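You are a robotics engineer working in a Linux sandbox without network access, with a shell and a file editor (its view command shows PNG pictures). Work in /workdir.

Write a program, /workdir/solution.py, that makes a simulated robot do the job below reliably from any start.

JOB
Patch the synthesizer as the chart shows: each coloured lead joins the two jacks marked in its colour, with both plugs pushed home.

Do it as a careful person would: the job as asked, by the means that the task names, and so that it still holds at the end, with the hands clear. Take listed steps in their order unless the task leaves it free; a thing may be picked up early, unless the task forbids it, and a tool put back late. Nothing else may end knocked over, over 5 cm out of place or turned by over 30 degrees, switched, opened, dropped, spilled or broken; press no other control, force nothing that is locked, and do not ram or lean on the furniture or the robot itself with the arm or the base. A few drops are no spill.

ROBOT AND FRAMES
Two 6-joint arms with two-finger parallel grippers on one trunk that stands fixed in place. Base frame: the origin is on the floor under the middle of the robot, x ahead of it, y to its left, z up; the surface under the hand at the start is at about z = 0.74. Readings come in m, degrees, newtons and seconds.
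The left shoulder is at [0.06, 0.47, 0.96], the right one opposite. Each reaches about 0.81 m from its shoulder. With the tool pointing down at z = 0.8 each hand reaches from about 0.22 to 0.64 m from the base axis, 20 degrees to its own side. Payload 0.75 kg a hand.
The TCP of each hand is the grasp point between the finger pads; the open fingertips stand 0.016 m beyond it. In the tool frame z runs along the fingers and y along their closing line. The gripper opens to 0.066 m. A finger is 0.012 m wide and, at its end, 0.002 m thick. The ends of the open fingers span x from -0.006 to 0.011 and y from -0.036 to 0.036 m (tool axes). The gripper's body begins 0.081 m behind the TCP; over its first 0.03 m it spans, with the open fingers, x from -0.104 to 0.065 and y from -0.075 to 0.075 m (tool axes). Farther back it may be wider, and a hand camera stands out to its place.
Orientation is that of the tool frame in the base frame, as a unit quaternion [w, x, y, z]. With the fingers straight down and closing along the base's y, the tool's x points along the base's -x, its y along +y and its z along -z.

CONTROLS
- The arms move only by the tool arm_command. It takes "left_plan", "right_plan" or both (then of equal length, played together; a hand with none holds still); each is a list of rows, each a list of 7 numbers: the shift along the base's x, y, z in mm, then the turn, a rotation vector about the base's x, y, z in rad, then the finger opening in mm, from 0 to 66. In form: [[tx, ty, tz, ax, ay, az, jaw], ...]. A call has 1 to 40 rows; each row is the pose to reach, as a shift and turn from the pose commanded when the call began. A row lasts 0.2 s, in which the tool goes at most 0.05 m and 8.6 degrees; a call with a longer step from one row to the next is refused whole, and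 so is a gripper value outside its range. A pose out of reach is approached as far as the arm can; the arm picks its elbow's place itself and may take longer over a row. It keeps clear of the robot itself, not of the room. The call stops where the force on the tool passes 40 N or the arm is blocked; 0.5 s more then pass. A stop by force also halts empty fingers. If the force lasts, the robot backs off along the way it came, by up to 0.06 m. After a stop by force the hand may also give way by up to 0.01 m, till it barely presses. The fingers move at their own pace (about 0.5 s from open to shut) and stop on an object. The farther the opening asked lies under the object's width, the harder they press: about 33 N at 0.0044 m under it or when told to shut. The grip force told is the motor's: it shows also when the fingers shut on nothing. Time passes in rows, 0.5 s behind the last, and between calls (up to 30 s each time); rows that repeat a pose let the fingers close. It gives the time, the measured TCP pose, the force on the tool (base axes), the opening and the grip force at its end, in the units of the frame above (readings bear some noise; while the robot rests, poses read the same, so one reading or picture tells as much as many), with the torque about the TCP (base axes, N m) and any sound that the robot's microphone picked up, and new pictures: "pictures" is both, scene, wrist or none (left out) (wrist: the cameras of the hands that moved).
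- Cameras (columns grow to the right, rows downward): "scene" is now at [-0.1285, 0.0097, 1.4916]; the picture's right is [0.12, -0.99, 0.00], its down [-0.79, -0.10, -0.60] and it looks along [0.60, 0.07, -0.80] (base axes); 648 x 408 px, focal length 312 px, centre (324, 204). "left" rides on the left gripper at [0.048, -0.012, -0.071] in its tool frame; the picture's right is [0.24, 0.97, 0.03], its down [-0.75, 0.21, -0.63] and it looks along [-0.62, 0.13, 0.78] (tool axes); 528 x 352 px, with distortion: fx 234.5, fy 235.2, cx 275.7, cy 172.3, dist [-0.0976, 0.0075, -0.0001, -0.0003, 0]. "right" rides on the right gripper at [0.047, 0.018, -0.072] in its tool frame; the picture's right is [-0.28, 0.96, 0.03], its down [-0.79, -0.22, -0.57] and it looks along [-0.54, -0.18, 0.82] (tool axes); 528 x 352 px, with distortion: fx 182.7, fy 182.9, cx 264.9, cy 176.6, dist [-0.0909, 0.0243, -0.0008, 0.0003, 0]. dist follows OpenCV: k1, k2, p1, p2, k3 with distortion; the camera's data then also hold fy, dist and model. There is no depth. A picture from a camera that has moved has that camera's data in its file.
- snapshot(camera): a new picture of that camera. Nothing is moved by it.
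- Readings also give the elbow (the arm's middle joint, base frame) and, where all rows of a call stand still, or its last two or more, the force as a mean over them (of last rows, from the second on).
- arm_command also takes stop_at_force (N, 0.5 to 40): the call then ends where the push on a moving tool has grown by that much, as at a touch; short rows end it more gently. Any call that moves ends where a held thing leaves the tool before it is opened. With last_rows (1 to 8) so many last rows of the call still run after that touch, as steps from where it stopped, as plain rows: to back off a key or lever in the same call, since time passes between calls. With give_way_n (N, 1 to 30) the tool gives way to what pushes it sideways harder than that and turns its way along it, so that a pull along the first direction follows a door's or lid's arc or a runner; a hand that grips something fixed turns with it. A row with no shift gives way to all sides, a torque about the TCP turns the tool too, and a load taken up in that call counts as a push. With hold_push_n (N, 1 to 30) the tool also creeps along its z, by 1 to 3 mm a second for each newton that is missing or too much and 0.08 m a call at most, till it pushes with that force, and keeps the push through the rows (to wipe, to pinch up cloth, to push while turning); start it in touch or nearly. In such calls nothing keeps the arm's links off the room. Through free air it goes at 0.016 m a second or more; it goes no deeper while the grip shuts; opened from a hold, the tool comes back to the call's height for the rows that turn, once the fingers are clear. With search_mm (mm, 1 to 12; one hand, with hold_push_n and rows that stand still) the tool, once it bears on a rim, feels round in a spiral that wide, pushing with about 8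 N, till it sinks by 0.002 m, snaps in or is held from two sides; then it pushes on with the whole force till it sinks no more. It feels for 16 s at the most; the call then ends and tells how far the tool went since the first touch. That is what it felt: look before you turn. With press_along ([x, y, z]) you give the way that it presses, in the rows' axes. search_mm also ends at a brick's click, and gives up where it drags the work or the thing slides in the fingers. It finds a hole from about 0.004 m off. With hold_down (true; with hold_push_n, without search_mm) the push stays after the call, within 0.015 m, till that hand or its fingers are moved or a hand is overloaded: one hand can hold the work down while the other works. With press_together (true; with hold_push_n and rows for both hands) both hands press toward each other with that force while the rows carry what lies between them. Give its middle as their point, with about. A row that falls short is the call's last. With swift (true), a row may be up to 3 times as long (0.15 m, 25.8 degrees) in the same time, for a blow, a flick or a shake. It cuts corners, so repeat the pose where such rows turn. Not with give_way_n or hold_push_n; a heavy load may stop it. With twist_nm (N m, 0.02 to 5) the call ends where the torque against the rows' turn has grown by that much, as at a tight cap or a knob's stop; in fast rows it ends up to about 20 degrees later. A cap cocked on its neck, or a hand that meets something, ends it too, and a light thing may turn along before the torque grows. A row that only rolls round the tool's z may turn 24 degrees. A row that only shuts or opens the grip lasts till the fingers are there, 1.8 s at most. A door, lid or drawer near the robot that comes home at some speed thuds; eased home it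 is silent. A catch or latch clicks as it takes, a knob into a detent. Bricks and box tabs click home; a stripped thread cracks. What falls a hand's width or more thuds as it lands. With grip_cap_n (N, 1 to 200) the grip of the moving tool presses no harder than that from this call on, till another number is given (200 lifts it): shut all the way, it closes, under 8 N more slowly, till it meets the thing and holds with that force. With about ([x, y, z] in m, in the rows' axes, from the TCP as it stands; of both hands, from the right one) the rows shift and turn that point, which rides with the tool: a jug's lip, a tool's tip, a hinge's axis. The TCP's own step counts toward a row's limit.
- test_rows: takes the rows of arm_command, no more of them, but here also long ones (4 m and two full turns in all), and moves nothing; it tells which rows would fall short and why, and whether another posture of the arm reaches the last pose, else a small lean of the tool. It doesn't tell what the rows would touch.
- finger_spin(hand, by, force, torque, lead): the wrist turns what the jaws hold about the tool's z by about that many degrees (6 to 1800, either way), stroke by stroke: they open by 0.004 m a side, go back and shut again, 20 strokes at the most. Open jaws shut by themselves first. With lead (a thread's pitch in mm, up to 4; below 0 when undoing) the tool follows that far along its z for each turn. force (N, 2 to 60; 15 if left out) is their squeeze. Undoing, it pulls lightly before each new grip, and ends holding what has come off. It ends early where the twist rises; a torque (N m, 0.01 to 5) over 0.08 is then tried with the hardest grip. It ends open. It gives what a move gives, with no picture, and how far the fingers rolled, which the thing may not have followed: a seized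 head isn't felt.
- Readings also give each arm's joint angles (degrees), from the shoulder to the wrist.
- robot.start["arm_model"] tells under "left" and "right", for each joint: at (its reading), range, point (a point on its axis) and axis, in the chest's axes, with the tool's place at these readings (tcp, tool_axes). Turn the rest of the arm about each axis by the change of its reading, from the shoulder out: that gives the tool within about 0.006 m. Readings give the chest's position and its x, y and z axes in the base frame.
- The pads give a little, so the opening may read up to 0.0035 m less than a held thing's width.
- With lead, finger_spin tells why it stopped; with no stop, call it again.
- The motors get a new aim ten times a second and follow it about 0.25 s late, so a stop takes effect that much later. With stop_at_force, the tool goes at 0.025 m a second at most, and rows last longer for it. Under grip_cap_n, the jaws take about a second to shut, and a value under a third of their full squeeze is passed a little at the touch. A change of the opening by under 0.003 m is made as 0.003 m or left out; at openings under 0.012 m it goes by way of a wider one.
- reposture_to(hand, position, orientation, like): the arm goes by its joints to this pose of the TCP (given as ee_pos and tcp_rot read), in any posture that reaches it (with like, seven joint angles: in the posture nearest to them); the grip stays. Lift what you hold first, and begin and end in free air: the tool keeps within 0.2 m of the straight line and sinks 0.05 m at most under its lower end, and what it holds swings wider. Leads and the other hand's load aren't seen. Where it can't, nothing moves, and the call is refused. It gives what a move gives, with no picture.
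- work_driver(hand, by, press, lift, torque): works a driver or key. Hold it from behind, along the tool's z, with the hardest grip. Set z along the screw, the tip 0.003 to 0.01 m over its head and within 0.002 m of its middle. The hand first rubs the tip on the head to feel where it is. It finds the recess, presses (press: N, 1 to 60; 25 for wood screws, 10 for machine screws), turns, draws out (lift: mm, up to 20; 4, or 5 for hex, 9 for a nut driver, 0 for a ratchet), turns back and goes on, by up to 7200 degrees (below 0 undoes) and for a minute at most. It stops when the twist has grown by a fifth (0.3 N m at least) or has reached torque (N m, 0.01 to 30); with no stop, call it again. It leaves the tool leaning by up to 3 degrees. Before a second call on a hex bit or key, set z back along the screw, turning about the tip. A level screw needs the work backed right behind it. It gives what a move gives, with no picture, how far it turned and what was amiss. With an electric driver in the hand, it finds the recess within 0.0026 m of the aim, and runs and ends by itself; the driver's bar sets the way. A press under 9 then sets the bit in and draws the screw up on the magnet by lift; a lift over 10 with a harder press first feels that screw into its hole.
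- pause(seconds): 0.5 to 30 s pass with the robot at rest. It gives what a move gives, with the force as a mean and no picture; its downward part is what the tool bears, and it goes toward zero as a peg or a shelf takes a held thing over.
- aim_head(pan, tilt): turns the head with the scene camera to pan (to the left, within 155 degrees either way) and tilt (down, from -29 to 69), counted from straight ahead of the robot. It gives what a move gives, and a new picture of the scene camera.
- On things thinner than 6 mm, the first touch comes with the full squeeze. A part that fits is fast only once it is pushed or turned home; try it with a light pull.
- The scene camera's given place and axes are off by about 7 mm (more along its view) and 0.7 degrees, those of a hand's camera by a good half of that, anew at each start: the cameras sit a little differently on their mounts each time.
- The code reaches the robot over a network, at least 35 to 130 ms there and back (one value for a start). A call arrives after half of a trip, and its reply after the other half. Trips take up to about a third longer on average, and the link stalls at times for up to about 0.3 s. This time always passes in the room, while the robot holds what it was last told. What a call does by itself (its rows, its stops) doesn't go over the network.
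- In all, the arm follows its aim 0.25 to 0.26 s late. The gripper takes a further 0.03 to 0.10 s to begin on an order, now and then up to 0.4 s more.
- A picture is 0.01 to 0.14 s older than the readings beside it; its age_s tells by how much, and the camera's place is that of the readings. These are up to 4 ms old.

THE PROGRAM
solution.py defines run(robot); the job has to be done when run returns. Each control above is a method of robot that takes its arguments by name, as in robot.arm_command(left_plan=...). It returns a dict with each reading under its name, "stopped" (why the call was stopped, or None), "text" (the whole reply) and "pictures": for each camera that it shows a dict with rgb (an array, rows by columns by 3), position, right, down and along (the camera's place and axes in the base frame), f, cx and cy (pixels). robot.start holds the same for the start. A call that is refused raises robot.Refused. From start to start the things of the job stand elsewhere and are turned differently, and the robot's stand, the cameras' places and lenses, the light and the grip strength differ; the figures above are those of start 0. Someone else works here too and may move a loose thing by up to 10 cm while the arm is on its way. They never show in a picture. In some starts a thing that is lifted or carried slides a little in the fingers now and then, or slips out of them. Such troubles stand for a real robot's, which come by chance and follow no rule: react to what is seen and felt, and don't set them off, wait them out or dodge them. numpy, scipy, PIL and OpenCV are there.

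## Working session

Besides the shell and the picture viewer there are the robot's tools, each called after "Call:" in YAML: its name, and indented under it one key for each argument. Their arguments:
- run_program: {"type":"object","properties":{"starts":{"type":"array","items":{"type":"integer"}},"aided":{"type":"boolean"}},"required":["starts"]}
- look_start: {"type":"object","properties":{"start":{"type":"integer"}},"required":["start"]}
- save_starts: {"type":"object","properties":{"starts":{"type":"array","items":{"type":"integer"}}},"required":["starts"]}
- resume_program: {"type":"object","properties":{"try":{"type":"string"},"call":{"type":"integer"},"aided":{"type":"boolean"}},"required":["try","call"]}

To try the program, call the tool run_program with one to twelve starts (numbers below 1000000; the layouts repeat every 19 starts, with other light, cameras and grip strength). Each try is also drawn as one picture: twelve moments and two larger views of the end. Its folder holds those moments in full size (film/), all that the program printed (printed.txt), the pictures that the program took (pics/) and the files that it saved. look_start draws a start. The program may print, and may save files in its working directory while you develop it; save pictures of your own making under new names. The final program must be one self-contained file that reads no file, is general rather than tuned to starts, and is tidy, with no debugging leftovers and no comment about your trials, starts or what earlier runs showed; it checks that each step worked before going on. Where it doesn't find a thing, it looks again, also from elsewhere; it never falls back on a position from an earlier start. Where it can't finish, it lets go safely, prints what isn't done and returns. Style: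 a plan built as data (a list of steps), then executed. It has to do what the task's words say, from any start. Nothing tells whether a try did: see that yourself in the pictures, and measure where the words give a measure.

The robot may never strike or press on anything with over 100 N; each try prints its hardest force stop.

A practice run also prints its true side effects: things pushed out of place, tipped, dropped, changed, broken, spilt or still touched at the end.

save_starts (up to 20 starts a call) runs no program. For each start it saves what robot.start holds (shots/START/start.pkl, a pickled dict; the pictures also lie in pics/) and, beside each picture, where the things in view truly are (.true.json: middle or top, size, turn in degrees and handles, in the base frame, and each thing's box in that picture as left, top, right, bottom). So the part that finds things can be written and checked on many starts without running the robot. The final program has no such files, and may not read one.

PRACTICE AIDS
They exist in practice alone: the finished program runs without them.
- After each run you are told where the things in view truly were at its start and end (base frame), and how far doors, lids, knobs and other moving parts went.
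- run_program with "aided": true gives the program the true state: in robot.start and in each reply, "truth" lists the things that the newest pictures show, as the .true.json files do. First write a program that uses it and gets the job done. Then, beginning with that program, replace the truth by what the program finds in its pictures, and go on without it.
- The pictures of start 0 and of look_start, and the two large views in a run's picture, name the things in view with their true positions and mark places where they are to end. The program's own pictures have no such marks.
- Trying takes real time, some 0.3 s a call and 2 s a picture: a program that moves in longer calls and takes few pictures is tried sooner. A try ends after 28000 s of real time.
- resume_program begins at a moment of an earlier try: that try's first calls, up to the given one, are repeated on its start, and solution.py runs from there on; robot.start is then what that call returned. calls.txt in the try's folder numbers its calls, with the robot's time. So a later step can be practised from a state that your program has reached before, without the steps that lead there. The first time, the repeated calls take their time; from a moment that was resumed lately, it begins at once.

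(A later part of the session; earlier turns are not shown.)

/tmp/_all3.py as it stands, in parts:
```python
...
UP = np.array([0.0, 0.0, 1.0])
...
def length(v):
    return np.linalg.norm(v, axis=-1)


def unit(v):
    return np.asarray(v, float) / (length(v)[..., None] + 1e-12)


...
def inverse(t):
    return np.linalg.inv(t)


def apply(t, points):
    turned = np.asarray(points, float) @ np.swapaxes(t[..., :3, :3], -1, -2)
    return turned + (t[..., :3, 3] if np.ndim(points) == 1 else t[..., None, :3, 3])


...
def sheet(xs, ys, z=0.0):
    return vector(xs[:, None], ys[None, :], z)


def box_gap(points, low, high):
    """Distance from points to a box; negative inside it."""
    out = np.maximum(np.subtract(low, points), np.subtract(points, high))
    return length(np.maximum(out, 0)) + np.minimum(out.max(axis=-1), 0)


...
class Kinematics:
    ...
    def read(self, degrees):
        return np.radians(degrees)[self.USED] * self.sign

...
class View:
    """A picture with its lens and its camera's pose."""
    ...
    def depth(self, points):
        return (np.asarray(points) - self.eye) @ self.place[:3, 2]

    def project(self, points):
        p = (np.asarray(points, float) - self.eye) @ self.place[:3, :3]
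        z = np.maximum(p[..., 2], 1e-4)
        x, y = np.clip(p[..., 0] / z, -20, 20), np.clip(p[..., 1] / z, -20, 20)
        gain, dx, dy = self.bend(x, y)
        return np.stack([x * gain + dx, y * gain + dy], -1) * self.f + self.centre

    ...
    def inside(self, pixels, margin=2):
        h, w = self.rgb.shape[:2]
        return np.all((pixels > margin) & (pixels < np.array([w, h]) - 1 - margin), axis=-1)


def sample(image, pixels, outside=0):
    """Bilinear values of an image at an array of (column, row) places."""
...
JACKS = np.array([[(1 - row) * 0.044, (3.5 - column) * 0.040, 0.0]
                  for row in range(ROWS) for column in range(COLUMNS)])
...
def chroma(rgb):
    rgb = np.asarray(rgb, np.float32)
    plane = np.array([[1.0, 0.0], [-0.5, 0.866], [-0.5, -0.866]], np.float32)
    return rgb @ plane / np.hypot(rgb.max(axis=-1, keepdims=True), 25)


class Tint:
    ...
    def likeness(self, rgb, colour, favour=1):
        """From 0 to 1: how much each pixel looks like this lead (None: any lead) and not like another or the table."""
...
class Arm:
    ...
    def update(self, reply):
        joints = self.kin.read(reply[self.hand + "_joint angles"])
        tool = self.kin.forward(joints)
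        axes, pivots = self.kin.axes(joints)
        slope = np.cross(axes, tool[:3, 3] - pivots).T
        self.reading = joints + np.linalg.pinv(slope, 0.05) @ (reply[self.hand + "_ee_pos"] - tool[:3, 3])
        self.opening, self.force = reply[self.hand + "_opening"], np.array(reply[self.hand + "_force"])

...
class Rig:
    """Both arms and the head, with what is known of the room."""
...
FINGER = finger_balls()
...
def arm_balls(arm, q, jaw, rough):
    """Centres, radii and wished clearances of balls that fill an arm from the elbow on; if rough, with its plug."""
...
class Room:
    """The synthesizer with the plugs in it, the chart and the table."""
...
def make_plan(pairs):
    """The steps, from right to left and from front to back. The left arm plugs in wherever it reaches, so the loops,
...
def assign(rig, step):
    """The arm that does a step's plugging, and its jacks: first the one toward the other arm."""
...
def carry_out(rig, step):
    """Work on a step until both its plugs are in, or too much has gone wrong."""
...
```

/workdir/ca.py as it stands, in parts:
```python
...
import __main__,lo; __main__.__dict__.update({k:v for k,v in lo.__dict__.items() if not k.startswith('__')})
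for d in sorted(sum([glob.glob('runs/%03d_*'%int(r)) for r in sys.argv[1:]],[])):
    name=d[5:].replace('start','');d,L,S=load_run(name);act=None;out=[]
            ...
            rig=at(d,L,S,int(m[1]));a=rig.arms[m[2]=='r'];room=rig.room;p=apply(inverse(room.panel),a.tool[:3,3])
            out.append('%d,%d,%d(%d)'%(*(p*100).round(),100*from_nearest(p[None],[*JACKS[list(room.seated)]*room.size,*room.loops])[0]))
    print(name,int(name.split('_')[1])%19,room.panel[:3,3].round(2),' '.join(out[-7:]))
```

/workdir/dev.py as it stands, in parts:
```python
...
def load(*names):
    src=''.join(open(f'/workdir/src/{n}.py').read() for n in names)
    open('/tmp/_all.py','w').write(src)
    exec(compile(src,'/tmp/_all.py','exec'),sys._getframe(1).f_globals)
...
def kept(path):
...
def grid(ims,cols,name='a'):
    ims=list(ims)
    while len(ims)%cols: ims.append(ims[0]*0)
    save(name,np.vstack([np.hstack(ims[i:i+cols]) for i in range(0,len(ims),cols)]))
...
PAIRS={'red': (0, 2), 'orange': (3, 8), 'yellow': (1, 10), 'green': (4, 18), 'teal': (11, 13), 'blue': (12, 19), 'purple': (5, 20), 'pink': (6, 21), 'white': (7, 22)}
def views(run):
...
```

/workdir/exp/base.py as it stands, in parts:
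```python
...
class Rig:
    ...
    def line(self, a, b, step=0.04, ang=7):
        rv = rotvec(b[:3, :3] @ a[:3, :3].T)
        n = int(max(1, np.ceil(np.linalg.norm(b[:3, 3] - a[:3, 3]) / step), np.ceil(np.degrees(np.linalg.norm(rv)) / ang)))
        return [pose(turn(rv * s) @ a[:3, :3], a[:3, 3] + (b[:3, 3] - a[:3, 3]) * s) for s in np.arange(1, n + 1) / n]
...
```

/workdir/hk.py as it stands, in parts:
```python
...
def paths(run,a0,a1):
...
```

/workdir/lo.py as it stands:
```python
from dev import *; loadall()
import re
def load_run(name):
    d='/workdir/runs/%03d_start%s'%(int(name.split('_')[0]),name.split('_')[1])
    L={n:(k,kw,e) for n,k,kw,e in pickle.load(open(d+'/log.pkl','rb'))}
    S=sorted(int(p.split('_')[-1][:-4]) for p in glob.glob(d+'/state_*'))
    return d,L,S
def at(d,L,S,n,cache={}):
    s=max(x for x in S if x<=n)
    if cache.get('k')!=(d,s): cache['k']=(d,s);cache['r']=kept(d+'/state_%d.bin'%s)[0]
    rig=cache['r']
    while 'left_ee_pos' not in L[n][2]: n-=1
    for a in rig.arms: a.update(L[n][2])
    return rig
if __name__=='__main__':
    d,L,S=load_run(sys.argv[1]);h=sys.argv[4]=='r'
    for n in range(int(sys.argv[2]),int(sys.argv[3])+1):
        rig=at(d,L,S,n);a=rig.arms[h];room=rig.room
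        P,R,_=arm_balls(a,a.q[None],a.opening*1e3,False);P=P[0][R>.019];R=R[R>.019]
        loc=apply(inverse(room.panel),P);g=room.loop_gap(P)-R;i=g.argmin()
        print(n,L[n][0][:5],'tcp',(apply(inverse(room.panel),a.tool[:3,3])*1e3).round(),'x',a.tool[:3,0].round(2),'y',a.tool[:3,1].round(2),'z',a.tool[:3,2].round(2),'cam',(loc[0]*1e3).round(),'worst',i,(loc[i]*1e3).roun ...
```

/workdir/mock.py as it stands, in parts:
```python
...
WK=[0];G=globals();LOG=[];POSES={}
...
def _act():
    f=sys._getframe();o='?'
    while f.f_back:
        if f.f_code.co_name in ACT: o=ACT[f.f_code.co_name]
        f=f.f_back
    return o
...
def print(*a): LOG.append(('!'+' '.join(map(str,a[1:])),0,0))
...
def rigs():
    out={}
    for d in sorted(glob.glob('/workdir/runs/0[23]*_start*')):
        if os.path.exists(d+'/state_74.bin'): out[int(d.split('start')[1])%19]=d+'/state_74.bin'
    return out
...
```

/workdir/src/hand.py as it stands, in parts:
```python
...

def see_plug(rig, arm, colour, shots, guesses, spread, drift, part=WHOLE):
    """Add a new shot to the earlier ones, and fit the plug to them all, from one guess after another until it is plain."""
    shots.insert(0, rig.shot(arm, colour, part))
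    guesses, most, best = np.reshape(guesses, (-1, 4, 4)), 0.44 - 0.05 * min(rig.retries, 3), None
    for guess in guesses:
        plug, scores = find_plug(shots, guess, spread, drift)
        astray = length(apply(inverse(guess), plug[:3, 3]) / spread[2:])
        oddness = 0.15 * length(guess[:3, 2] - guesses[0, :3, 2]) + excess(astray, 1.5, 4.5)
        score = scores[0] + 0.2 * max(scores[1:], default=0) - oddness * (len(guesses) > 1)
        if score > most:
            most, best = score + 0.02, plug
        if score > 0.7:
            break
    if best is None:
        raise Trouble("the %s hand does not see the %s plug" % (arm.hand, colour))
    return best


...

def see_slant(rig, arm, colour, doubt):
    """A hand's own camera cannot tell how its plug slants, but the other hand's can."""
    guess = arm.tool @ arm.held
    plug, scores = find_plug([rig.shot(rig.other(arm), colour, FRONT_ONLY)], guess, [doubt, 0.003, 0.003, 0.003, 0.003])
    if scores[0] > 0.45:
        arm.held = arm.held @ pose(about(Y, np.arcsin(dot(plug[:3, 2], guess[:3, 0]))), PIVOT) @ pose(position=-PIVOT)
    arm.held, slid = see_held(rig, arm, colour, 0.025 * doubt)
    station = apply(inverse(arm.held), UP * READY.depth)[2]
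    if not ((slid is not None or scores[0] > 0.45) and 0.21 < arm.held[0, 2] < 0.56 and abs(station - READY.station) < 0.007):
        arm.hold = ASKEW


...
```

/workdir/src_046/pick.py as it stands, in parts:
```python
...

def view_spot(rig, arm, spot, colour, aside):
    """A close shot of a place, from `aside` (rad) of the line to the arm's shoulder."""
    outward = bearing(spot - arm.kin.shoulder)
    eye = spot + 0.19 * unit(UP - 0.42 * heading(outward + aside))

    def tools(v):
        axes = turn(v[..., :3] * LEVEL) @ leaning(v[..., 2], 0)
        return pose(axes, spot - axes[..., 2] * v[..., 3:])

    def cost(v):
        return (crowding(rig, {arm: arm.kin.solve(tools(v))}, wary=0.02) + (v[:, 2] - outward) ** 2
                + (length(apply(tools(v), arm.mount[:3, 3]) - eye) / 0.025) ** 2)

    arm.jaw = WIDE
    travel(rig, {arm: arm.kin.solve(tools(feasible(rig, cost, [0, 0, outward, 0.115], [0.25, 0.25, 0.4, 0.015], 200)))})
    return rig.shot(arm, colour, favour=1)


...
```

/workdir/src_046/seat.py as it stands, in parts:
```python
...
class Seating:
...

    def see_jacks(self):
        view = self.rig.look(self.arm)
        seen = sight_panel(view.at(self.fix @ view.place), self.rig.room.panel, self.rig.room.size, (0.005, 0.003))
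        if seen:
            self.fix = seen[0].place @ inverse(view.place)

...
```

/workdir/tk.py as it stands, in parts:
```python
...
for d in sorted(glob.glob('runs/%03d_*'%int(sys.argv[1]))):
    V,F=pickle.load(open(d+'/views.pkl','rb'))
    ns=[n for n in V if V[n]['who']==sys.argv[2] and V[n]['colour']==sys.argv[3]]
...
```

```bash
cd /workdir && cat src/colour.py; grep -n "class Shot" -A42 src/plug.py; grep -n "def track_panel" -A30 src/calib.py; grep -n "def excess" -A4 src/kin.py; grep -n "def minimise" -A22 src/kin.py
```

```text
# ---------------------------------------------------------------------------------------------- colours
# Lead colours as places in the chroma plane (toward red, toward yellow-green) of a white-balanced picture.
PALETTE = {"red": (0.66, 0.04), "orange": (0.60, 0.26), "yellow": (0.45, 0.50), "green": (-0.22, 0.42),
           "teal": (-0.53, -0.01), "blue": (-0.40, -0.38), "purple": (0.0, -0.41), "pink": (0.31, -0.12),
           "white": (0.0, 0.0)}
KNOWN = 4    # by so much a lead's colour is favoured once it is known which plug is in view


def chroma(rgb):
    rgb = np.asarray(rgb, np.float32)
    plane = np.array([[1.0, 0.0], [-0.5, 0.866], [-0.5, -0.866]], np.float32)
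    return rgb @ plane / np.hypot(rgb.max(axis=-1, keepdims=True), 25)


class Tint:
    """How one camera renders white, the table and the leads."""

    def __init__(self):
        self.whites, self.tables, self.hues = [], [], np.ones(60)
        self.gain, self.table, self.leads = np.ones(3, np.float32), np.array([0.22, 0.2]), np.array(list(PALETTE.values()))

    def learn(self, view, panel, size):
        def colours(points):
            points = apply(panel, points.reshape(-1, 3) * size)
            pixels = view.project(points)
            values = sample(view.rgb, pixels[view.inside(pixels) & (view.depth(points) > 0)]).astype(np.float32)
            return values[np.argsort(values.sum(axis=1))]

        face = colours(sheet(np.arange(-0.055, 0.068, 0.0015), np.arange(-0.15, 0.15, 0.0015)))
        self.whites.append(unit(face[int(0.85 * len(face)):int(0.98 * len(face))].mean(axis=0)))
        white = np.median(self.whites, axis=0)
        self.gain = (white.mean() / white).astype(np.float32)
        beside = np.r_[-0.34:-0.2:0.01, 0.2:0.34:0.01]
        table = colours(sheet(np.arange(-0.14, 0.1, 0.01), beside, -CASE_HEIGHT))
        table = table[(table.max(axis=1) > 90) & (table.max(axis=1) < 250)]
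        if len(table) > 60:
            self.tables.append(np.median(table, axis=0))
            self.table = np.median(chroma(np.array(self.tables) * self.gain), axis=0)
        self.learn_reds(chroma(cv2.blur(view.rgb, (2, 2)) * self.gain))

    def learn_reds(self, shades):
        """Red and orange lie only 20 degrees of hue apart, so find where this camera shows the two."""
        self.hues += np.histogram(np.degrees(bearing(shades[length(shades) > 0.45])), 60, (-15.5, 44.5))[0]
        counts = cv2.GaussianBlur(self.hues, (0, 0), 2).ravel()
        shift = np.radians(np.argmax(counts[10:31] * counts[30:51] * np.hanning(31)[5:-5]) - 10)
        self.leads[:2] = [PALETTE["red"], PALETTE["orange"]] @ about(Z, -shift)[:2, :2]

    def likeness(self, rgb, colour, favour=1):
        """From 0 to 1: how much each pixel looks like this lead (None: any lead) and not like another or the table."""
        rgb = rgb * self.gain
        shades = np.vstack([self.leads, self.table, self.table * 1.2], dtype=np.float32)
        softness = float(np.clip(0.11 * dot(self.table, self.table), 0.002, 0.011)) if colour == "white" else 0.011
        votes = np.exp(np.minimum((chroma(rgb) @ shades.T - 0.5 * dot(shades, shades)) / softness, 70))
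        mine = votes[..., list(PALETTE).index(colour)] if colour else votes[..., :len(PALETTE)].sum(axis=-1)
        share = favour * mine / (votes.sum(axis=-1) + (favour - 1) * mine)
        return share * np.clip(rgb.max(axis=-1) / (50 if favour == 1 else 40) - 1, 0, 1) if colour == "white" else share
65:class Shot:
66-    """A view made ready for finding the plugs of one colour by the part of them that shows."""
67-
68-    def __init__(self, view, tint, colour, size, part=WHOLE, favour=1):
69-        self.view, self.tint, self.size, self.colour, self.part = view, tint, size, colour, part
70-        self.by_edges = colour == "white" and favour > 1 and part is not OWN    # in the air, white takes on the tint of the room
71-        self.open, self.spine = self.shows(MARKS[:, 0]), SPINE[self.shows(SPINE)]
72-        self.plain = self.open & ~(PINCHED & (part is OWN))
73-        self.image = cv2.GaussianBlur(view.rgb.astype(np.float32), (0, 0), 0.7)
74-        self.like = tint.likeness(self.image, colour, favour)
75-        self.layers = np.dstack([np.sqrt(self.image + 10), self.like])
76-        down, right = np.gradient(self.layers[..., :3], axis=(0, 1))
77-        energy = dot(right, right) + dot(down, down)
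78-        self.grain = (np.dstack([dot(right, right) - dot(down, down), 2 * dot(right, down)])
79-                      / (0.7 * energy + 0.5 * cv2.GaussianBlur(energy, (0, 0), 1.5) + 0.05)[..., None])
80-
81-    def shows(self, stations):
82-        return (stations <= self.part[0]) | (stations >= self.part[1])
83-
84-    def leave_out(self, plug, hidden):
85-        """Do without the places on a plug of about this pose that a function tells to be hidden."""
86-        self.open &= ~hidden(outline(self.view.eye, plug[None, :3, 3], plug[None, :3, 2], self.size, MARKS)[0][0])
87-        self.plain &= self.open
88-        self.spine = SPINE[~hidden(apply(plug, np.outer(SPINE * self.size, UP))) | (SPINE > -0.015)]
89-
90-    def scores(self, points, axes):
91-        """From 0 to 1: how much of each plug's outline is an edge, with the lead's colour inside the body."""
92-        def core(stations):
93-            places = points[:, None] + self.size * stations[:, None] * axes[:, None]
94-            return sample(self.like, self.view.project(places)).mean(axis=1)
95-
96-        some = np.nonzero(self.open)[0][1::2]
97-        places, outward = outline(self.view.eye, points, axes, self.size, MARKS[some])
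98-        step = np.maximum(0.0016, 1.2 * length(points - self.view.eye) / self.view.f[0])[:, None, None]
99-        inner, outer = (sample(self.layers, self.view.project(places + way * step * outward)) for way in (-1, 1))
100-        contrast = np.sum((inner[..., :3] - outer[..., :3]) ** 2, axis=-1)
101-        contrast = contrast / (contrast + 0.7)
102-        border = contrast if self.colour == "white" else 0.25 * contrast + 0.75 * (1 - outer[..., 3])
103-        body = (np.maximum(inner[..., 3], SHADED[some]) * border)[:, COLOURED[some]].mean(axis=1)
104-        body = (0.75 * body + 0.25) * core(self.spine)
105-        if not self.shows(PIN_LENGTH):
106-            return body
107-        pin = 0.5 * contrast[:, ~(COLOURED | TIP)[some]].mean(axis=1) + 0.5 * contrast[:, TIP[some]].mean(axis=1)
120:def track_panel(rig):
121-    """See from the head whether the synthesizer has moved, and where to."""
122-    room, view = rig.room, rig.look_round()
123-    panel, _, score = find_panel(view, room.panel[2, 3], [room.size])
124-    if score > 0.35 and length(apply(panel, JACKS) - apply(room.panel, JACKS)).max() > 0.01:
125-        room.panel = panel
126-    seen = sight_panel(view, room.panel, room.size, (0.01, 0.01))
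127-    if seen and len(seen[1]) >= 4:
128-        was, now = room.jacks[seen[1]], view.on_plane(seen[2], room.panel[:3, 3])
129-        arms, others = was - was.mean(axis=0), now - now.mean(axis=0)
130-        spin = about(Z, np.cross(arms, others)[:, 2].sum() / (dot(arms, others).sum() + 0.005))
131-        if np.median(length(now - was)) > 0.0015:
132-            room.panel = pose(spin, now.mean(axis=0) - spin @ was.mean(axis=0)) @ room.panel
133-
134-
135-def overlook(rig):
136-    """Take the arms aside and see from the head where the synthesizer and the chart are now."""
137-    travel(rig, {arm: parked(arm) for arm in rig.arms})
138-    track_panel(rig)
139-    chart, size, score = find_chart(rig.scene, rig.head_tint, rig.room.table)
140-    if score > 0.45:
141-        rig.room.chart, rig.room.chart_size = chart, size
122:def excess(value, limit, scale):
123-    """A cost that is nothing up to `limit` and 1 at `scale` beyond it."""
124-    return (np.maximum(value - limit, 0) / scale) ** 2
125-
126-
127:def minimise(cost, centres, spread, count=600, rounds=8):
128-    """The values near one of the centres that cost least, and their cost; `cost` takes many rows at once."""
129-    centres, spread = np.atleast_2d(centres), np.asarray(spread, float)
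130-    trials = np.vstack([centres, centres[np.arange(count) % len(centres)] + DICE.normal(size=(count, len(spread))) * spread])
131-    for shrink in np.geomspace(0.6, 0.05, rounds):
132-        best = trials[np.argsort(cost(trials))[:10]]
133-        steps = DICE.normal(size=(150, len(spread))) * (DICE.random((150, len(spread))) < 0.6)
134-        trials = np.vstack([best, np.repeat(best, 15, axis=0) + steps * spread * shrink])
135-    costs = cost(trials)
136-    return trials[np.argmin(costs)], float(costs.min())
137-
138-
139-class Kinematics:
140-    """One arm as waist, shoulder, elbow and a z-y-z wrist; angles in radians, one set or many."""
141-    USED = [0, 1, 3, 4, 5, 6]
142-
143-    def __init__(self, model, chest):
144-        point = apply(chest, np.array(model["point"])[self.USED])
145-        flip = np.sign(model["axis"][0][2])
146-        self.sign = np.array([flip, 1, 1, flip, 1, flip])
147-        self.range = np.sort(np.radians(model["range"])[self.USED] * self.sign[:, None])
148-        q = self.read(model["at"])
149-        self.shoulder = point[1]
```

```bash
cd /workdir && cat > cv_.py <<'E'
from lo import *
import __main__,lo; __main__.__dict__.update({k:v for k,v in lo.__dict__.items() if not k.startswith('__')})
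RGB=dict(orange=(255,140,0),yellow=(255,255,0),green=(0,200,0),teal=(0,200,200),blue=(60,90,255),purple=(160,60,255),pink=(255,130,200))
ims=[];ALL={}
for d in sorted(sum([glob.glob('runs/%03d_*'%int(r)) for r in sys.argv[1:]],[])):
    name=d[5:].replace('start','');d,L,S=load_run(name)
    V,F=pickle.load(open(d+'/views.pkl','rb'))
    ns=[n for n in V if V[n]['colour']=='red']
    if not ns: continue
    stop=min(n for n in ns if V[n]['who']=='see_jacks')
    ns=[n for n in ns if n<stop-2 and V[n]['who'] in('track_panel','see_plug','view_spot','see_slant')]
    rig=at(d,L,S,ns[-1]);room=rig.room
    g=np.stack(np.meshgrid(np.arange(-.2,.2,.004),np.arange(-.25,.25,.004),np.arange(.01,.21,.004),indexing='ij'),-1).reshape(-1,3)
    vs=[];
    for n in ns:
        e=V[n];v=View({**e['picture'],'rgb':cv2.imdecode(e['picture']['rgb'],1)},e['place'])
        if any(length(v.eye-u.eye)<.02 for u,_ in vs): continue
        vs.append((v,rig.head_tint if e['cam']=='scene' else rig.arms[e['cam']=='right'].tint))
    im=np.zeros((150,400,3),np.uint8);tops=[]
    for z in(.1,.15): cv2.line(im,(0,int(145-z*600)),(400,int(145-z*600)),(70,70,70),1)
    for c in RGB:
        a,b=JACKS[list(room.pairs[c])]*room.size+UP*.04
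        G=g[length(g-a)+length(g-b)<.31];P=apply(room.panel,G);hit=np.zeros((len(vs),len(G)));miss=hit.copy()
        for i,(v,t) in enumerate(vs):
            like=(t.likeness(v.rgb.astype(np.float32),c)>.6)&(v.rgb.max(axis=2)>40)
            r=max(1,int(round(.005*v.f[0]/length(v.eye-P.mean(axis=0)))))
            like=cv2.dilate(like.astype(np.uint8),np.ones((2*r+1,)*2))
            px=v.project(P);ok=v.inside(px)&(v.depth(P)>0.02)
            q=np.clip(px.round().astype(int),0,[v.rgb.shape[1]-1,v.rgb.shape[0]-1])
            h=like[q[:,1],q[:,0]]>0;rgb=v.rgb[q[:,1],q[:,0]]
            hit[i]=ok&h;miss[i]=ok&~h&((rgb.max(axis=1)>75)|(i==0))&(length(chroma(rgb*t.gain))<.4)
        dirs=np.array([unit(P.mean(axis=0)-v.eye) for v,_ in vs])
        w=1/(np.exp(-(length(dirs[:,None]-dirs)/.35)**2).sum(axis=1))
        s=w@hit-2*w@miss;k=G[s>max(np.sort(s)[-250],2.2)-1e-6];ALL[name,c]=k
        for p in k: im[int(145-p[2]*600),int(90+p[0]*450)]=RGB[c];im[int(145-p[2]*600),int(np.clip(290-p[1]*450,0,399))]=RGB[c]
        tops.append('%s %s'%(c[:2],int(np.percentile(k[:,2],97)*1e3) if len(k)>30 else '-'))
    print(name,len(vs),*tops);cv2.putText(im,name,(4,12),0,.4,(255,255,255),1);ims.append(cv2.dilate(im,np.ones((2,2))))
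pickle.dump(ALL,open('/tmp/loops.pkl','wb'));grid(ims,4)
E
time python cv_.py 45 46
```

```text
Traceback (most recent call last):
  File "/workdir/cv_.py", line 22, in <module>
    a,b=JACKS[list(room.pairs[c])]*room.size+UP*.04
                   ^^^^^^^^^^
AttributeError: 'Room' object has no attribute 'pairs'

real	0m0.625s
user	0m0.749s
sys	0m0.072s
```

View /workdir/v/a.png

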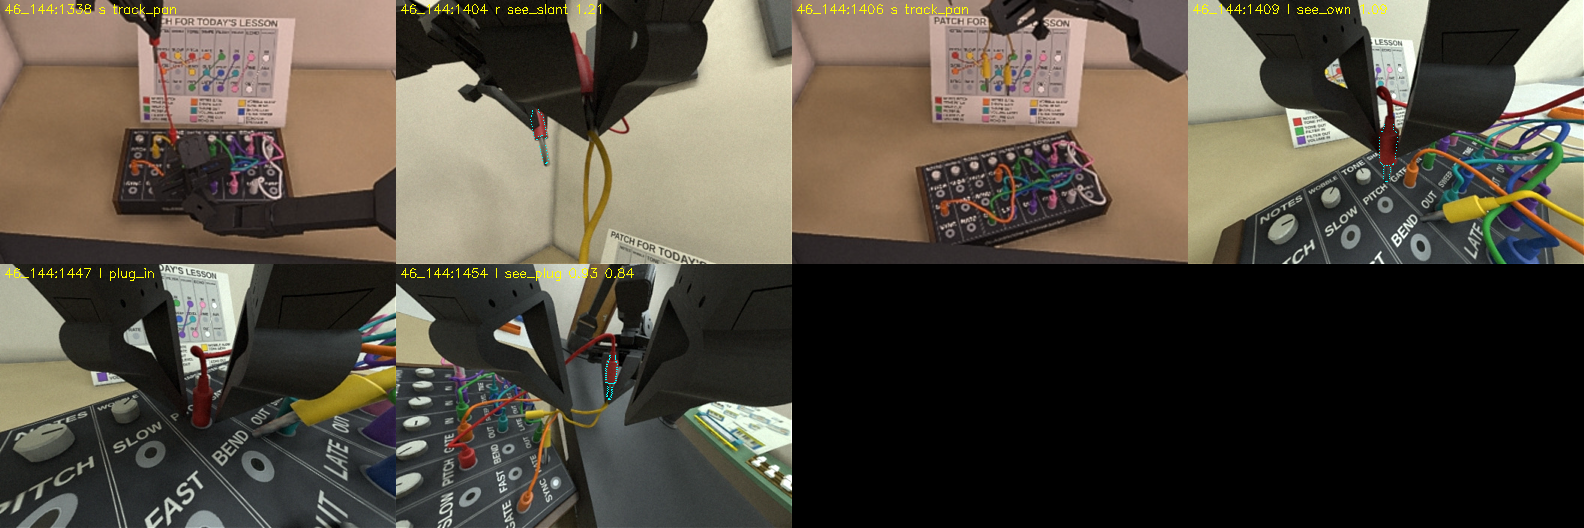

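```bash
cd /workdir && sed -i 's/room.pairs\[c\]/PAIRS[c]/' cv_.py && time python cv_.py 45 46
```

```text
045_120 9 or 69 ye 97 gr - te - bl - pu - pi -
045_122 9 or 74 ye 56 gr 110 te 90 bl 110 pu 90 pi 66
045_126 9 or 54 ye 114 gr 134 te 58 bl - pu - pi -
045_127 9 or 66 ye 86 gr 64 te - bl - pu 58 pi 58
045_129 9 or 82 ye 69 gr 82 te 82 bl 82 pu 82 pi 78
045_131 9 or 66 ye 102 gr 54 te - bl - pu 42 pi 58
045_132 9 or 74 ye 97 gr 97 te 118 bl 66 pu 54 pi 54
045_96 9 or 66 ye 110 gr 122 te 94 bl 97 pu - pi -
045_97 9 or 82 ye 114 gr 78 te 86 bl 69 pu 69 pi 62
045_98 9 or 62 ye 62 gr 70 te 66 bl 46 pu 54 pi 54
046_133 9 or 62 ye 97 gr 106 te 110 bl 82 pu 50 pi 42
046_138 9 or 69 ye 90 gr 106 te 78 bl 54 pu 66 pi 66
046_139 9 or 78 ye 62 gr 58 te - bl - pu - pi -
046_140 9 or 62 ye 102 gr 102 te 74 bl 82 pu 58 pi 66
046_142 9 or 58 ye 94 gr 122 te 118 bl 126 pu 94 pi 22
046_143 9 or 66 ye 86 gr - te 66 bl - pu - pi -
046_144 17 or 69 ye 86 gr 90 te 90 bl 86 pu 58 pi 61
046_146 9 or 58 ye 64 gr 90 te 58 bl 46 pu 46 pi 74
046_147 15 or 69 ye 106 gr - te 82 bl 46 pu 63 pi 78
046_149 9 or 73 ye 114 gr 53 te - bl 50 pu 62 pi 26
046_151 9 or 62 ye 102 gr 63 te 62 bl 50 pu 58 pi 66
046_99 9 or 69 ye - gr 58 te - bl - pu 96 pi 58
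real	1m19.185s
user	2m34.989s
sys	0m0.937s
```

View /workdir/v/a.png

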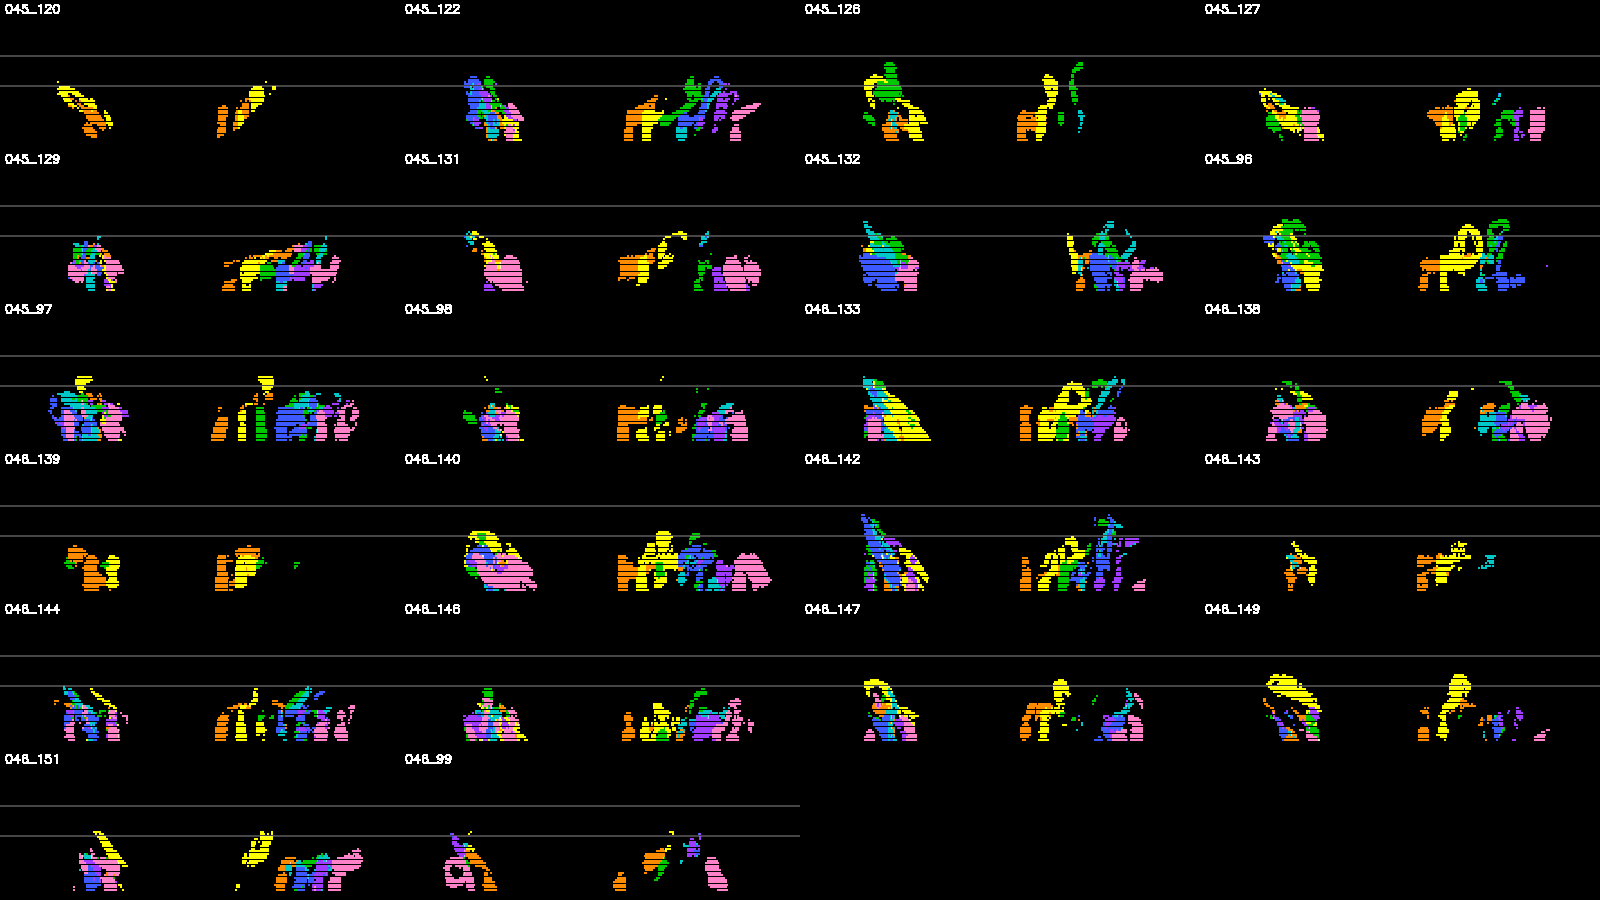

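```bash
cd /workdir && cat > td.py <<'E'
from lo import *
import __main__,lo; __main__.__dict__.update({k:v for k,v in lo.__dict__.items() if not k.startswith('__')})
ims=[]
for d in sorted(sum([glob.glob('runs/%03d_*'%int(r)) for r in sys.argv[1:]],[])):
    name=d[5:].replace('start','');d,L,S=load_run(name)
    V,F=pickle.load(open(d+'/views.pkl','rb'))
    ns=[n for n in V if V[n]['colour']=='red' and V[n]['cam']!='scene']
    if not ns: continue
    room=at(d,L,S,ns[len(ns)//2]).room;best=None
    for n in ns:
        e=V[n];v=View({**e['picture'],'rgb':cv2.imdecode(e['picture']['rgb'],1)},e['place'])
        eye=apply(inverse(room.panel),v.eye)
        P=apply(room.panel,sheet(np.arange(-.16,-.04,.02),np.arange(-.12,.1,.02),.07).reshape(-1,3));px=v.project(P);ok=v.inside(px)&(v.depth(P)>0)
        s=np.mean(ok&(sample(v.rgb,np.clip(px,0,[527,351])).max(axis=1)>70))-4*abs(eye[0]+.09)-(eye[2]<.15)
        if best is None or s>best[0]: best=s,n,v,eye
    s,n,v,eye=best
    P=apply(room.panel,sheet(np.arange(.09,-.19,-.0015),np.arange(.2,-.2,-.0015),.08));px=v.project(P.reshape(-1,3)).reshape(*P.shape[:2],2).astype(np.float32)
    if P.shape[0]>P.shape[1]: px=px.swapaxes(0,1)
    im=cv2.remap(v.rgb,px,None,cv2.INTER_CUBIC);cv2.line(im,(0,120),(300,120),(0,255,255),1)
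    cv2.putText(im,name+' %d,%d,%d'%tuple(eye*100),(4,12),0,.4,(255,255,0),1);ims.append(im)
grid(ims,6)
E
python td.py 45 46
```

```text
(no output)
```

View /workdir/v/a.png

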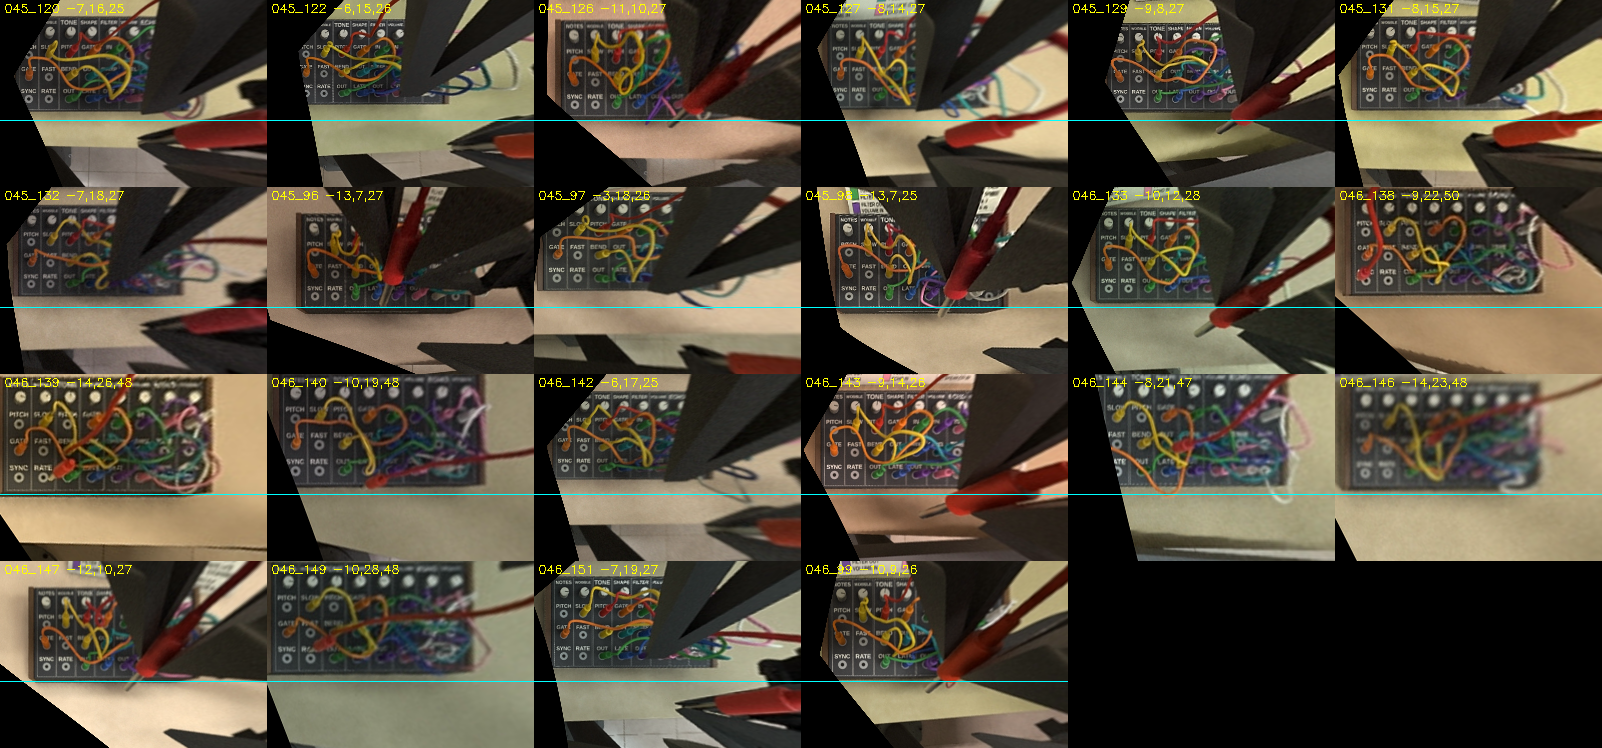

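```bash
cd /workdir && cat mock.py; grep -n "loop_gap\|LOOP_HEIGHT\|\.loops" src/*.py | cut -c1-150; cat src/pick.py | sed -n 1,75p
```

```text
import os; os.environ['OPENBLAS_NUM_THREADS']='1'
from dev import *; loadall(); import time
WK=[0];G=globals();LOG=[];POSES={}
def _caller(d=2):
    f=sys._getframe(d)
    while f.f_code.co_name in("feasible","<lambda>","<genexpr>","go","<listcomp>"): f=f.f_back
    return f.f_code.co_name
_min=minimise
def minimise(*a,**k):
    r=_min(*a,**k);LOG.append((_caller(),r[1],r[0]));return r
LOW={}
def _act():
    f=sys._getframe();o='?'
    while f.f_back:
        if f.f_code.co_name in ACT: o=ACT[f.f_code.co_name]
        f=f.f_back
    return o
ACT=dict(hand_over='H',catch_other_end='C',plug_in='I',take_cable='T',lay_cable='L')
def _move(rig,paths,*a,**k):
    for arm,p in paths.items():
        P,R,_=arm_balls(arm,np.array(p),arm.jaw,False);P,R=P[:,R>.019],R[R>.019];room=rig.room;loc=apply(inverse(room.panel),P)
        old=[JACKS[j]*room.size for j,c in room.seated.items() if c!=room.lead]+room.loops
        h=np.where(from_nearest(loc,old)-R<.035,loc[...,2]-R,9).min();key=_act()+'12'[len(room.ends)>0]+'hw'[arm is WK[0]]
        LOW[key]=min(LOW.get(key,9),h)
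    for arm,p in paths.items():
        w=np.degrees(abs((np.array(p[-1])-arm.q)[3::2].sum()))
        if arm.hold and w>130: LOG.append(("!tw%.0f%s"%(w,sys._getframe(2).f_code.co_name[:4]),0,0))
    for arm,p in paths.items(): arm.reading=np.array(p[-1])-arm.offset;arm.opening=arm.opening if arm.hold else arm.jaw/1000
Rig.move=_move;Rig.call=lambda *a,**k:{};Rig.check_holds=lambda s:0;Rig.fix_aim=lambda s,a:0
def _grip(rig,arm,jaw): arm.jaw=float(jaw);arm.opening=jaw/1000
Rig.grip=_grip
class S: pass
def _shot(rig,arm,*a,**k): s=S();s.view=arm.view;return s
Rig.shot=_shot
def close_on(rig,arm,hold,plug,*a): arm.jaw=0.;arm.opening=hold.width-.001;arm.hold,arm.held=hold,centred(inverse(arm.tool)@plug,hold)
def see_plug(rig,arm,colour,shots,g,spread,*a): return varied_pose(np.reshape(g,(-1,4,4))[0],DICE.normal(size=5)*np.array(spread)*.4)
def see_slant(*a): pass
def track_panel(*a): pass
def watch_swing(rig,arm,c,p): return p,0
def trace_cable(s,p,way): return p+way*DICE.uniform(-.03,.03)+np.linspace(-1,1,11)[:,None]*way*DICE.normal()*.005,.8
def withdraw(rig,arm,n):
    for _ in range(n): rig.move({arm:[nearby(rig,arm,shifted(arm.tool,0.028*unit(UP-arm.tool[:3,2]*LEVEL*0.8)),0.003)]})
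def pick_up(rig,colour,worker):
    rig.move({a:[parked(a)] for a in rig.arms});h=rig.other(worker)
    t=pose(leaning(-.3*h.side,.4),[.42,.36*h.side,1.13]);rig.move({h:[h.kin.solve(t)]})
    close_on(rig,h,BY_PIN,t@inverse(grasp(pose(),BY_PIN,1.4)))
Seating.take_aim=lambda s:(s.rig.go(s.arm,s.over(.04),s.over(-s.pin)),POSES.__setitem__((s.colour,s.rig.room.anchor is not None),([a.tool for a in s.rig.arms],s.home)),True)[-1];Seating.find_hole=lambda s:True;Seating.push_home=lambda s:True
def print(*a): LOG.append(('!'+' '.join(map(str,a[1:])),0,0))
import builtins
def rigs():
    out={}
    for d in sorted(glob.glob('/workdir/runs/0[23]*_start*')):
        if os.path.exists(d+'/state_74.bin'): out[int(d.split('start')[1])%19]=d+'/state_74.bin'
    return out
if __name__=='__main__':
    R=rigs();plan=make_plan(PAIRS);ab=dict(plan_meeting='M',plan_take='t',plan_waiting='W',take_cable='C',lay_cable='L',travel='v',hang_anew='HANG')
    for n in map(int,sys.argv[2:]):
        rig=kept(R[n])[0];rig.retries=0;rig.room.__dict__={**Room(None,None).__dict__,**rig.room.__dict__};t0=time.time()
        builtins.print('layout',n,rig.room.panel[:3,3].round(2),round(float(np.degrees(bearing(rig.room.panel[:3,0])))))
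        for st in plan:
            LOG.clear();LOW.clear();w=WK[0]=assign(rig,st)[0];carry_out(rig,st)
            tools,home=POSES.get((st.colour,True),([pose()]*2,pose()));d=tools[w.side>0][:3,3]-home[:3,3]
            builtins.print('  ',st.colour[:3],w.hand[0],' '.join('%s=%.0f'%(k,h*100) for k,h in LOW.items() if h<.1 and k not in('I1w','I2w','L2w')),'| lay',*['%.0f@%.0f h%.0f z%.1f'%(length((v[:3]-rig.room.jacks[list(st.jacks)].mean(0))[:2])*100,np.degrees(bearing(v[:3]-rig.room.jacks[list(st.jacks)].mean(0))-bearing(rig.room.panel[:3,0]))%360,(v[2]-rig.room.panel[2,3])*100,-upright(v)[2,2]) for k,c,v in LOG if k=='lay_cable'],'|',' '.join(k if k[0]=='!' else '%s%.0f'%(ab[k],c) for k,c,v in LOG if k[0]=='!' or k in ab and c>float(sys.argv[1])))
        builtins.print('   cpu',round(time.time()-t0))
src/room.py:22:CABLE_BEND, LOOP_HEIGHT = 0.022, 0.1
src/room.py:102:        self.loops = []           # places in the panel's frame over which cables were laid
src/room.py:142:    def loop_gap(self, points):
src/room.py:145:        beside = from_nearest(local, [*JACKS[list(self.seated)] * self.size, *self.loops])
src/room.py:146:        return np.maximum(beside - 0.045, local[..., 2] - LOOP_HEIGHT)
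src/room.py:166:            + excess((radii[bulk] - room.loop_gap(points[:, bulk])).max(axis=1), -wary / 2, wading))
src/room.py:194:        gaps, cable = np.minimum(room.gap(lead), room.loop_gap(lead)).min(axis=1), lead[:, :None if wary else -3]
src/room.py:206:        gaps = rig.room.loop_gap(points[0]) - radii
src/seat.py:235:    room.loops.extend(apply(inverse(room.panel), [(centre + values[:3]) / 2, values[:3]]))


# ---------------------------------------------------------------------------------------------- picking a plug up

# Ways to hold a plug: where along it, how far beyond the TCP, the opening before (mm), the width held, how
# freely the fingers' slant may be chosen, and the part that still shows.
Hold = namedtuple("Hold", "station depth jaw width freedom part")
BY_PIN = Hold(0.020, 0.009, 38.0, 2 * PIN_RADIUS, 0.22, BODY_ONLY)       # to hand it over
BY_BODY = Hold(-0.013, 0.009, 28.0, 2 * BODY_RADIUS, 0.45, ENDS_ONLY)    # crosswise, as it is lifted from the table
READY = Hold(-0.016, 0.009, 28.0, 2 * BODY_RADIUS, 0.025, FRONT_ONLY)    # along the fingers, to plug it in
ASKEW = READY._replace(freedom=0.45)                                     # the same, but to be gripped afresh
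BY_CABLE = Hold(0.0, 0.005, 36.0, 2 * CABLE_RADIUS, 0.3, WHOLE)          # the cable's middle, to keep it off the jack
PAD_GIVE = 0.00118
Pick = namedtuple("Pick", "cost arm hold plug tool entry jaw")
SCAN_SPOTS = [(x, y * side) for x, y in ((0.04, 0.28), (-0.12, 0.28), (0.2, 0.3), (0.0, 0.09), (-0.13, 0.09), (0.16, 0.1))
              for side in (1, -1)]


def grasp(plug, hold, slant, short=0.0):
    """The tool pose for a hold from the plug's x side, fingers `slant` off its axis, stopping `short` of it."""
    axes = about(Y, -slant)
    return plug @ pose(axes, vector(short, 0, hold.station) - axes @ [0.002, 0, hold.depth])


def centred(held, hold):
    """A plug's pose in the tool's frame once the fingers have drawn it into their middle plane."""
    axes = about(Y, np.arctan2(held[0, 2], held[2, 2]))
    return pose(axes, apply(held, UP * hold.station) * [1, 0, 1] - axes[:, 2] * hold.station)


def close_on(rig, arm, hold, plug, away, play=0.0025):
    """Shut the fingers on a plug. If they miss it, or their opening is off by more than `play` (m), draw back along `away`."""
    rig.grip(arm, 0)
    if not arm.grips(hold) or abs(arm.opening + PAD_GIVE - hold.width * rig.room.size) > play:
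        rig.grip(arm, 1000 * hold.width + 10)
        rig.go(arm, shifted(arm.tool, away * 0.05))
        raise Trouble("the %s hand got no good hold" % arm.hand)
    arm.hold = hold
    arm.held = arm.gripped = centred(inverse(arm.tool) @ plug, hold)


def let_go(rig, arm, jaw):
    arm.hold = None
    rig.grip(arm, jaw)


def thick_spots(room, shot, centre, reach, least, off_panel):
    """Places as high as a lying plug where a shot shows the lead's colour as thick as a plug, the plainest first."""
    step = 0.002
    points = centre * LEVEL + sheet(np.arange(-reach[0], reach[0], step), np.arange(-reach[1], reach[1], step),
                                    room.table + BODY_RADIUS * room.size)
    top = sample(shot.like, shot.view.project(points)) * (shot.view.depth(points) > 0)
    top = cv2.morphologyEx(top, cv2.MORPH_TOPHAT, np.ones((18, 18)))
    strength = cv2.GaussianBlur(top, (0, 0), 0.004 / step) - cv2.GaussianBlur(top, (0, 0), 0.013 / step)
    strength *= room.shows_table(shot.view.eye, points, off_panel)
    if room.anchor is not None:
        seated = apply(room.home(room.anchor), BODY_MIDDLE)
        strength *= length(np.cross(unit(points - shot.view.eye), seated - shot.view.eye)) > 0.014
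    peaks = (strength >= cv2.dilate(strength, np.ones((7, 7)))) & (strength > least)
    return points[peaks][np.argsort(-strength[peaks])]


def raised_spots(room, shots, centre):
    """Places at any height where all shots show the lead's colour as thick as a plug, the plainest first."""
    steps = np.arange(-0.11, 0.11, 0.003)
    points = centre * LEVEL + vector(steps[:, None, None], steps[:, None], room.table + np.arange(0.006, 0.15, 0.003))
    radii = np.array([sample(cv2.distanceTransform(np.uint8(shot.like > 0.45), cv2.DIST_L2, 5), shot.view.project(points))
                      * shot.view.depth(points) / shot.view.f[0] for shot in shots]) / (BODY_RADIUS * room.size)
    least = radii.min(axis=0)
    peaks = (least >= maximum_filter(least, 5)) & (least > 0.55) & (radii.max(axis=0) < 1.6)
    spots = points[peaks][np.argsort(np.abs(least[peaks] - 1))]
    return spots[room.chart_gap(spots) > 0.005]


def loose_plugs(room, shots, centre):
```

```bash
cd /workdir && cat > m3.py <<'E'
# m3.py layouts...: how low camera / hand / fingers come over the earlier loops, per phase
exec(open('mock.py').read().split("if __name__")[0])
import collections
ROWS=collections.defaultdict(list);COST=collections.defaultdict(list);BAD=[]
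_mv0=_move
def _move(rig,paths,*a,**k):
    room=rig.room;old=JACKS[[j for j,c in room.seated.items() if c!=room.lead]]*room.size
    for arm,p in paths.items():
        if not len(old): continue
        P,R,_=arm_balls(arm,np.array(p),arm.jaw,False);loc=apply(inverse(room.panel),P)
        inside=box_gap(loc[...,:2],[-.085,old[:,1].min()-.05],[.06,old[:,1].max()])<R*.7+1e-4
        h=np.where(inside,loc[...,2]-R,.2);key=_act()+'12'[len(room.ends)>0]+'hw'[arm is WK[0]];n=2*len(FINGER)
        v=np.array([h[:,n:n+2].min(),h[:,n+2:].min(),h[:,:n].min()]);MINE[key]=np.minimum(MINE.get(key,.2),v)
    for arm,p in paths.items(): arm.reading=np.array(p[-1])-arm.offset;arm.opening=arm.opening if arm.hold else arm.jaw/1000
    if _act() in 'IT':
        a,b=(arm_balls(m,m.q[None],m.opening*1e3,False) for m in rig.arms)
        COST['gap'+_act()+'12'[len(room.ends)>0]].append(-1e3*(length(a[0][0][:,None]-b[0][0])-a[1][:,None]-b[1]).min())
Rig.move=_move;MINE={}
R=rigs();plan=make_plan(PAIRS)
for n in map(int,sys.argv[1:]):
    if n not in R: continue
    rig=kept(R[n])[0];rig.retries=0;rig.room.__dict__={**Room(None,None).__dict__,**rig.room.__dict__}
    for a in rig.arms: a.stuck=False
    for st in plan:
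        LOG.clear();MINE.clear();WK[0]=assign(rig,st)[0];carry_out(rig,st)
        for k,v in MINE.items(): ROWS[k].append(v)
        for k,c,v in LOG:
            if k[0]=='!': BAD.append((n,st.colour,k))
            elif k not in('plan_seating','nearby'): COST[k].append(c);c>20 and BAD.append((n,st.colour,k,round(c)))
for k in sorted(ROWS):
    v=np.array(ROWS[k])*1e3
    if v.min()<150: builtins.print(k,*['%s %s'%(w,np.percentile(v[:,i],[0,10,50]).round().astype(int)) for i,w in enumerate(('cam','body','fing'))])
builtins.print({k:np.percentile(v,[50,90,100]).round(1).tolist() for k,v in COST.items()});builtins.print(BAD)
E
time python m3.py 0 5 9 11 15 18
```

```text
?2h cam [200 200 200] body [200 200 200] fing [130 130 130]
C1h cam [ 87  91 134] body [104 118 142] fing [102 103 115]
H2h cam [200 200 200] body [115 133 200] fing [101 134 187]
H2w cam [125 128 200] body [164 166 169] fing [82 83 85]
I1h cam [ 94 104 200] body [106 125 143] fing [ 85 101 136]
I1w cam [47 50 81] body [80 89 90] fing [7 7 7]
I2h cam [ 79  96 107] body [ 83 123 140] fing [86 88 90]
I2w cam [50 58 91] body [90 90 99] fing [ 7  7 17]
L2h cam [ 69  89 103] body [ 86  91 117] fing [35 41 50]
L2w cam [124 200 200] body [163 188 200] fing [ 80 108 200]
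T2h cam [ 92 109 127] body [110 133 156] fing [ 92 101 127]
T2w cam [200 200 200] body [193 200 200] fing [146 184 200]
{'gapI1': [-88.5, -71.4, -51.3], 'gapI2': [-55.2, -40.4, -21.3], 'gapT2': [-90.6, -27.3, -9.1], 'plan_meeting': [1.8, 4.6, 7.8], 'plan_take': [1.1, 2.5, 24.4], 'plan_waiting': [0.1, 1.8, 19.9], 'travel': [0.2, 1.3, 15.0], 'take_cable': [0.8, 2.8, 26.3], 'lay_cable': [3.6, 5.0, 12.9], 'hang_anew': [5.2, 5.7, 5.9]}
[(15, 'teal', '!the left arm cannot go straight there'), (15, 'yellow', 'plan_take', 24), (18, 'red', 'take_cable', 26), (18, 'red', '!the right arm cannot go straight there')]
real	4m56.215s
user	4m46.579s
sys	0m8.202s
```

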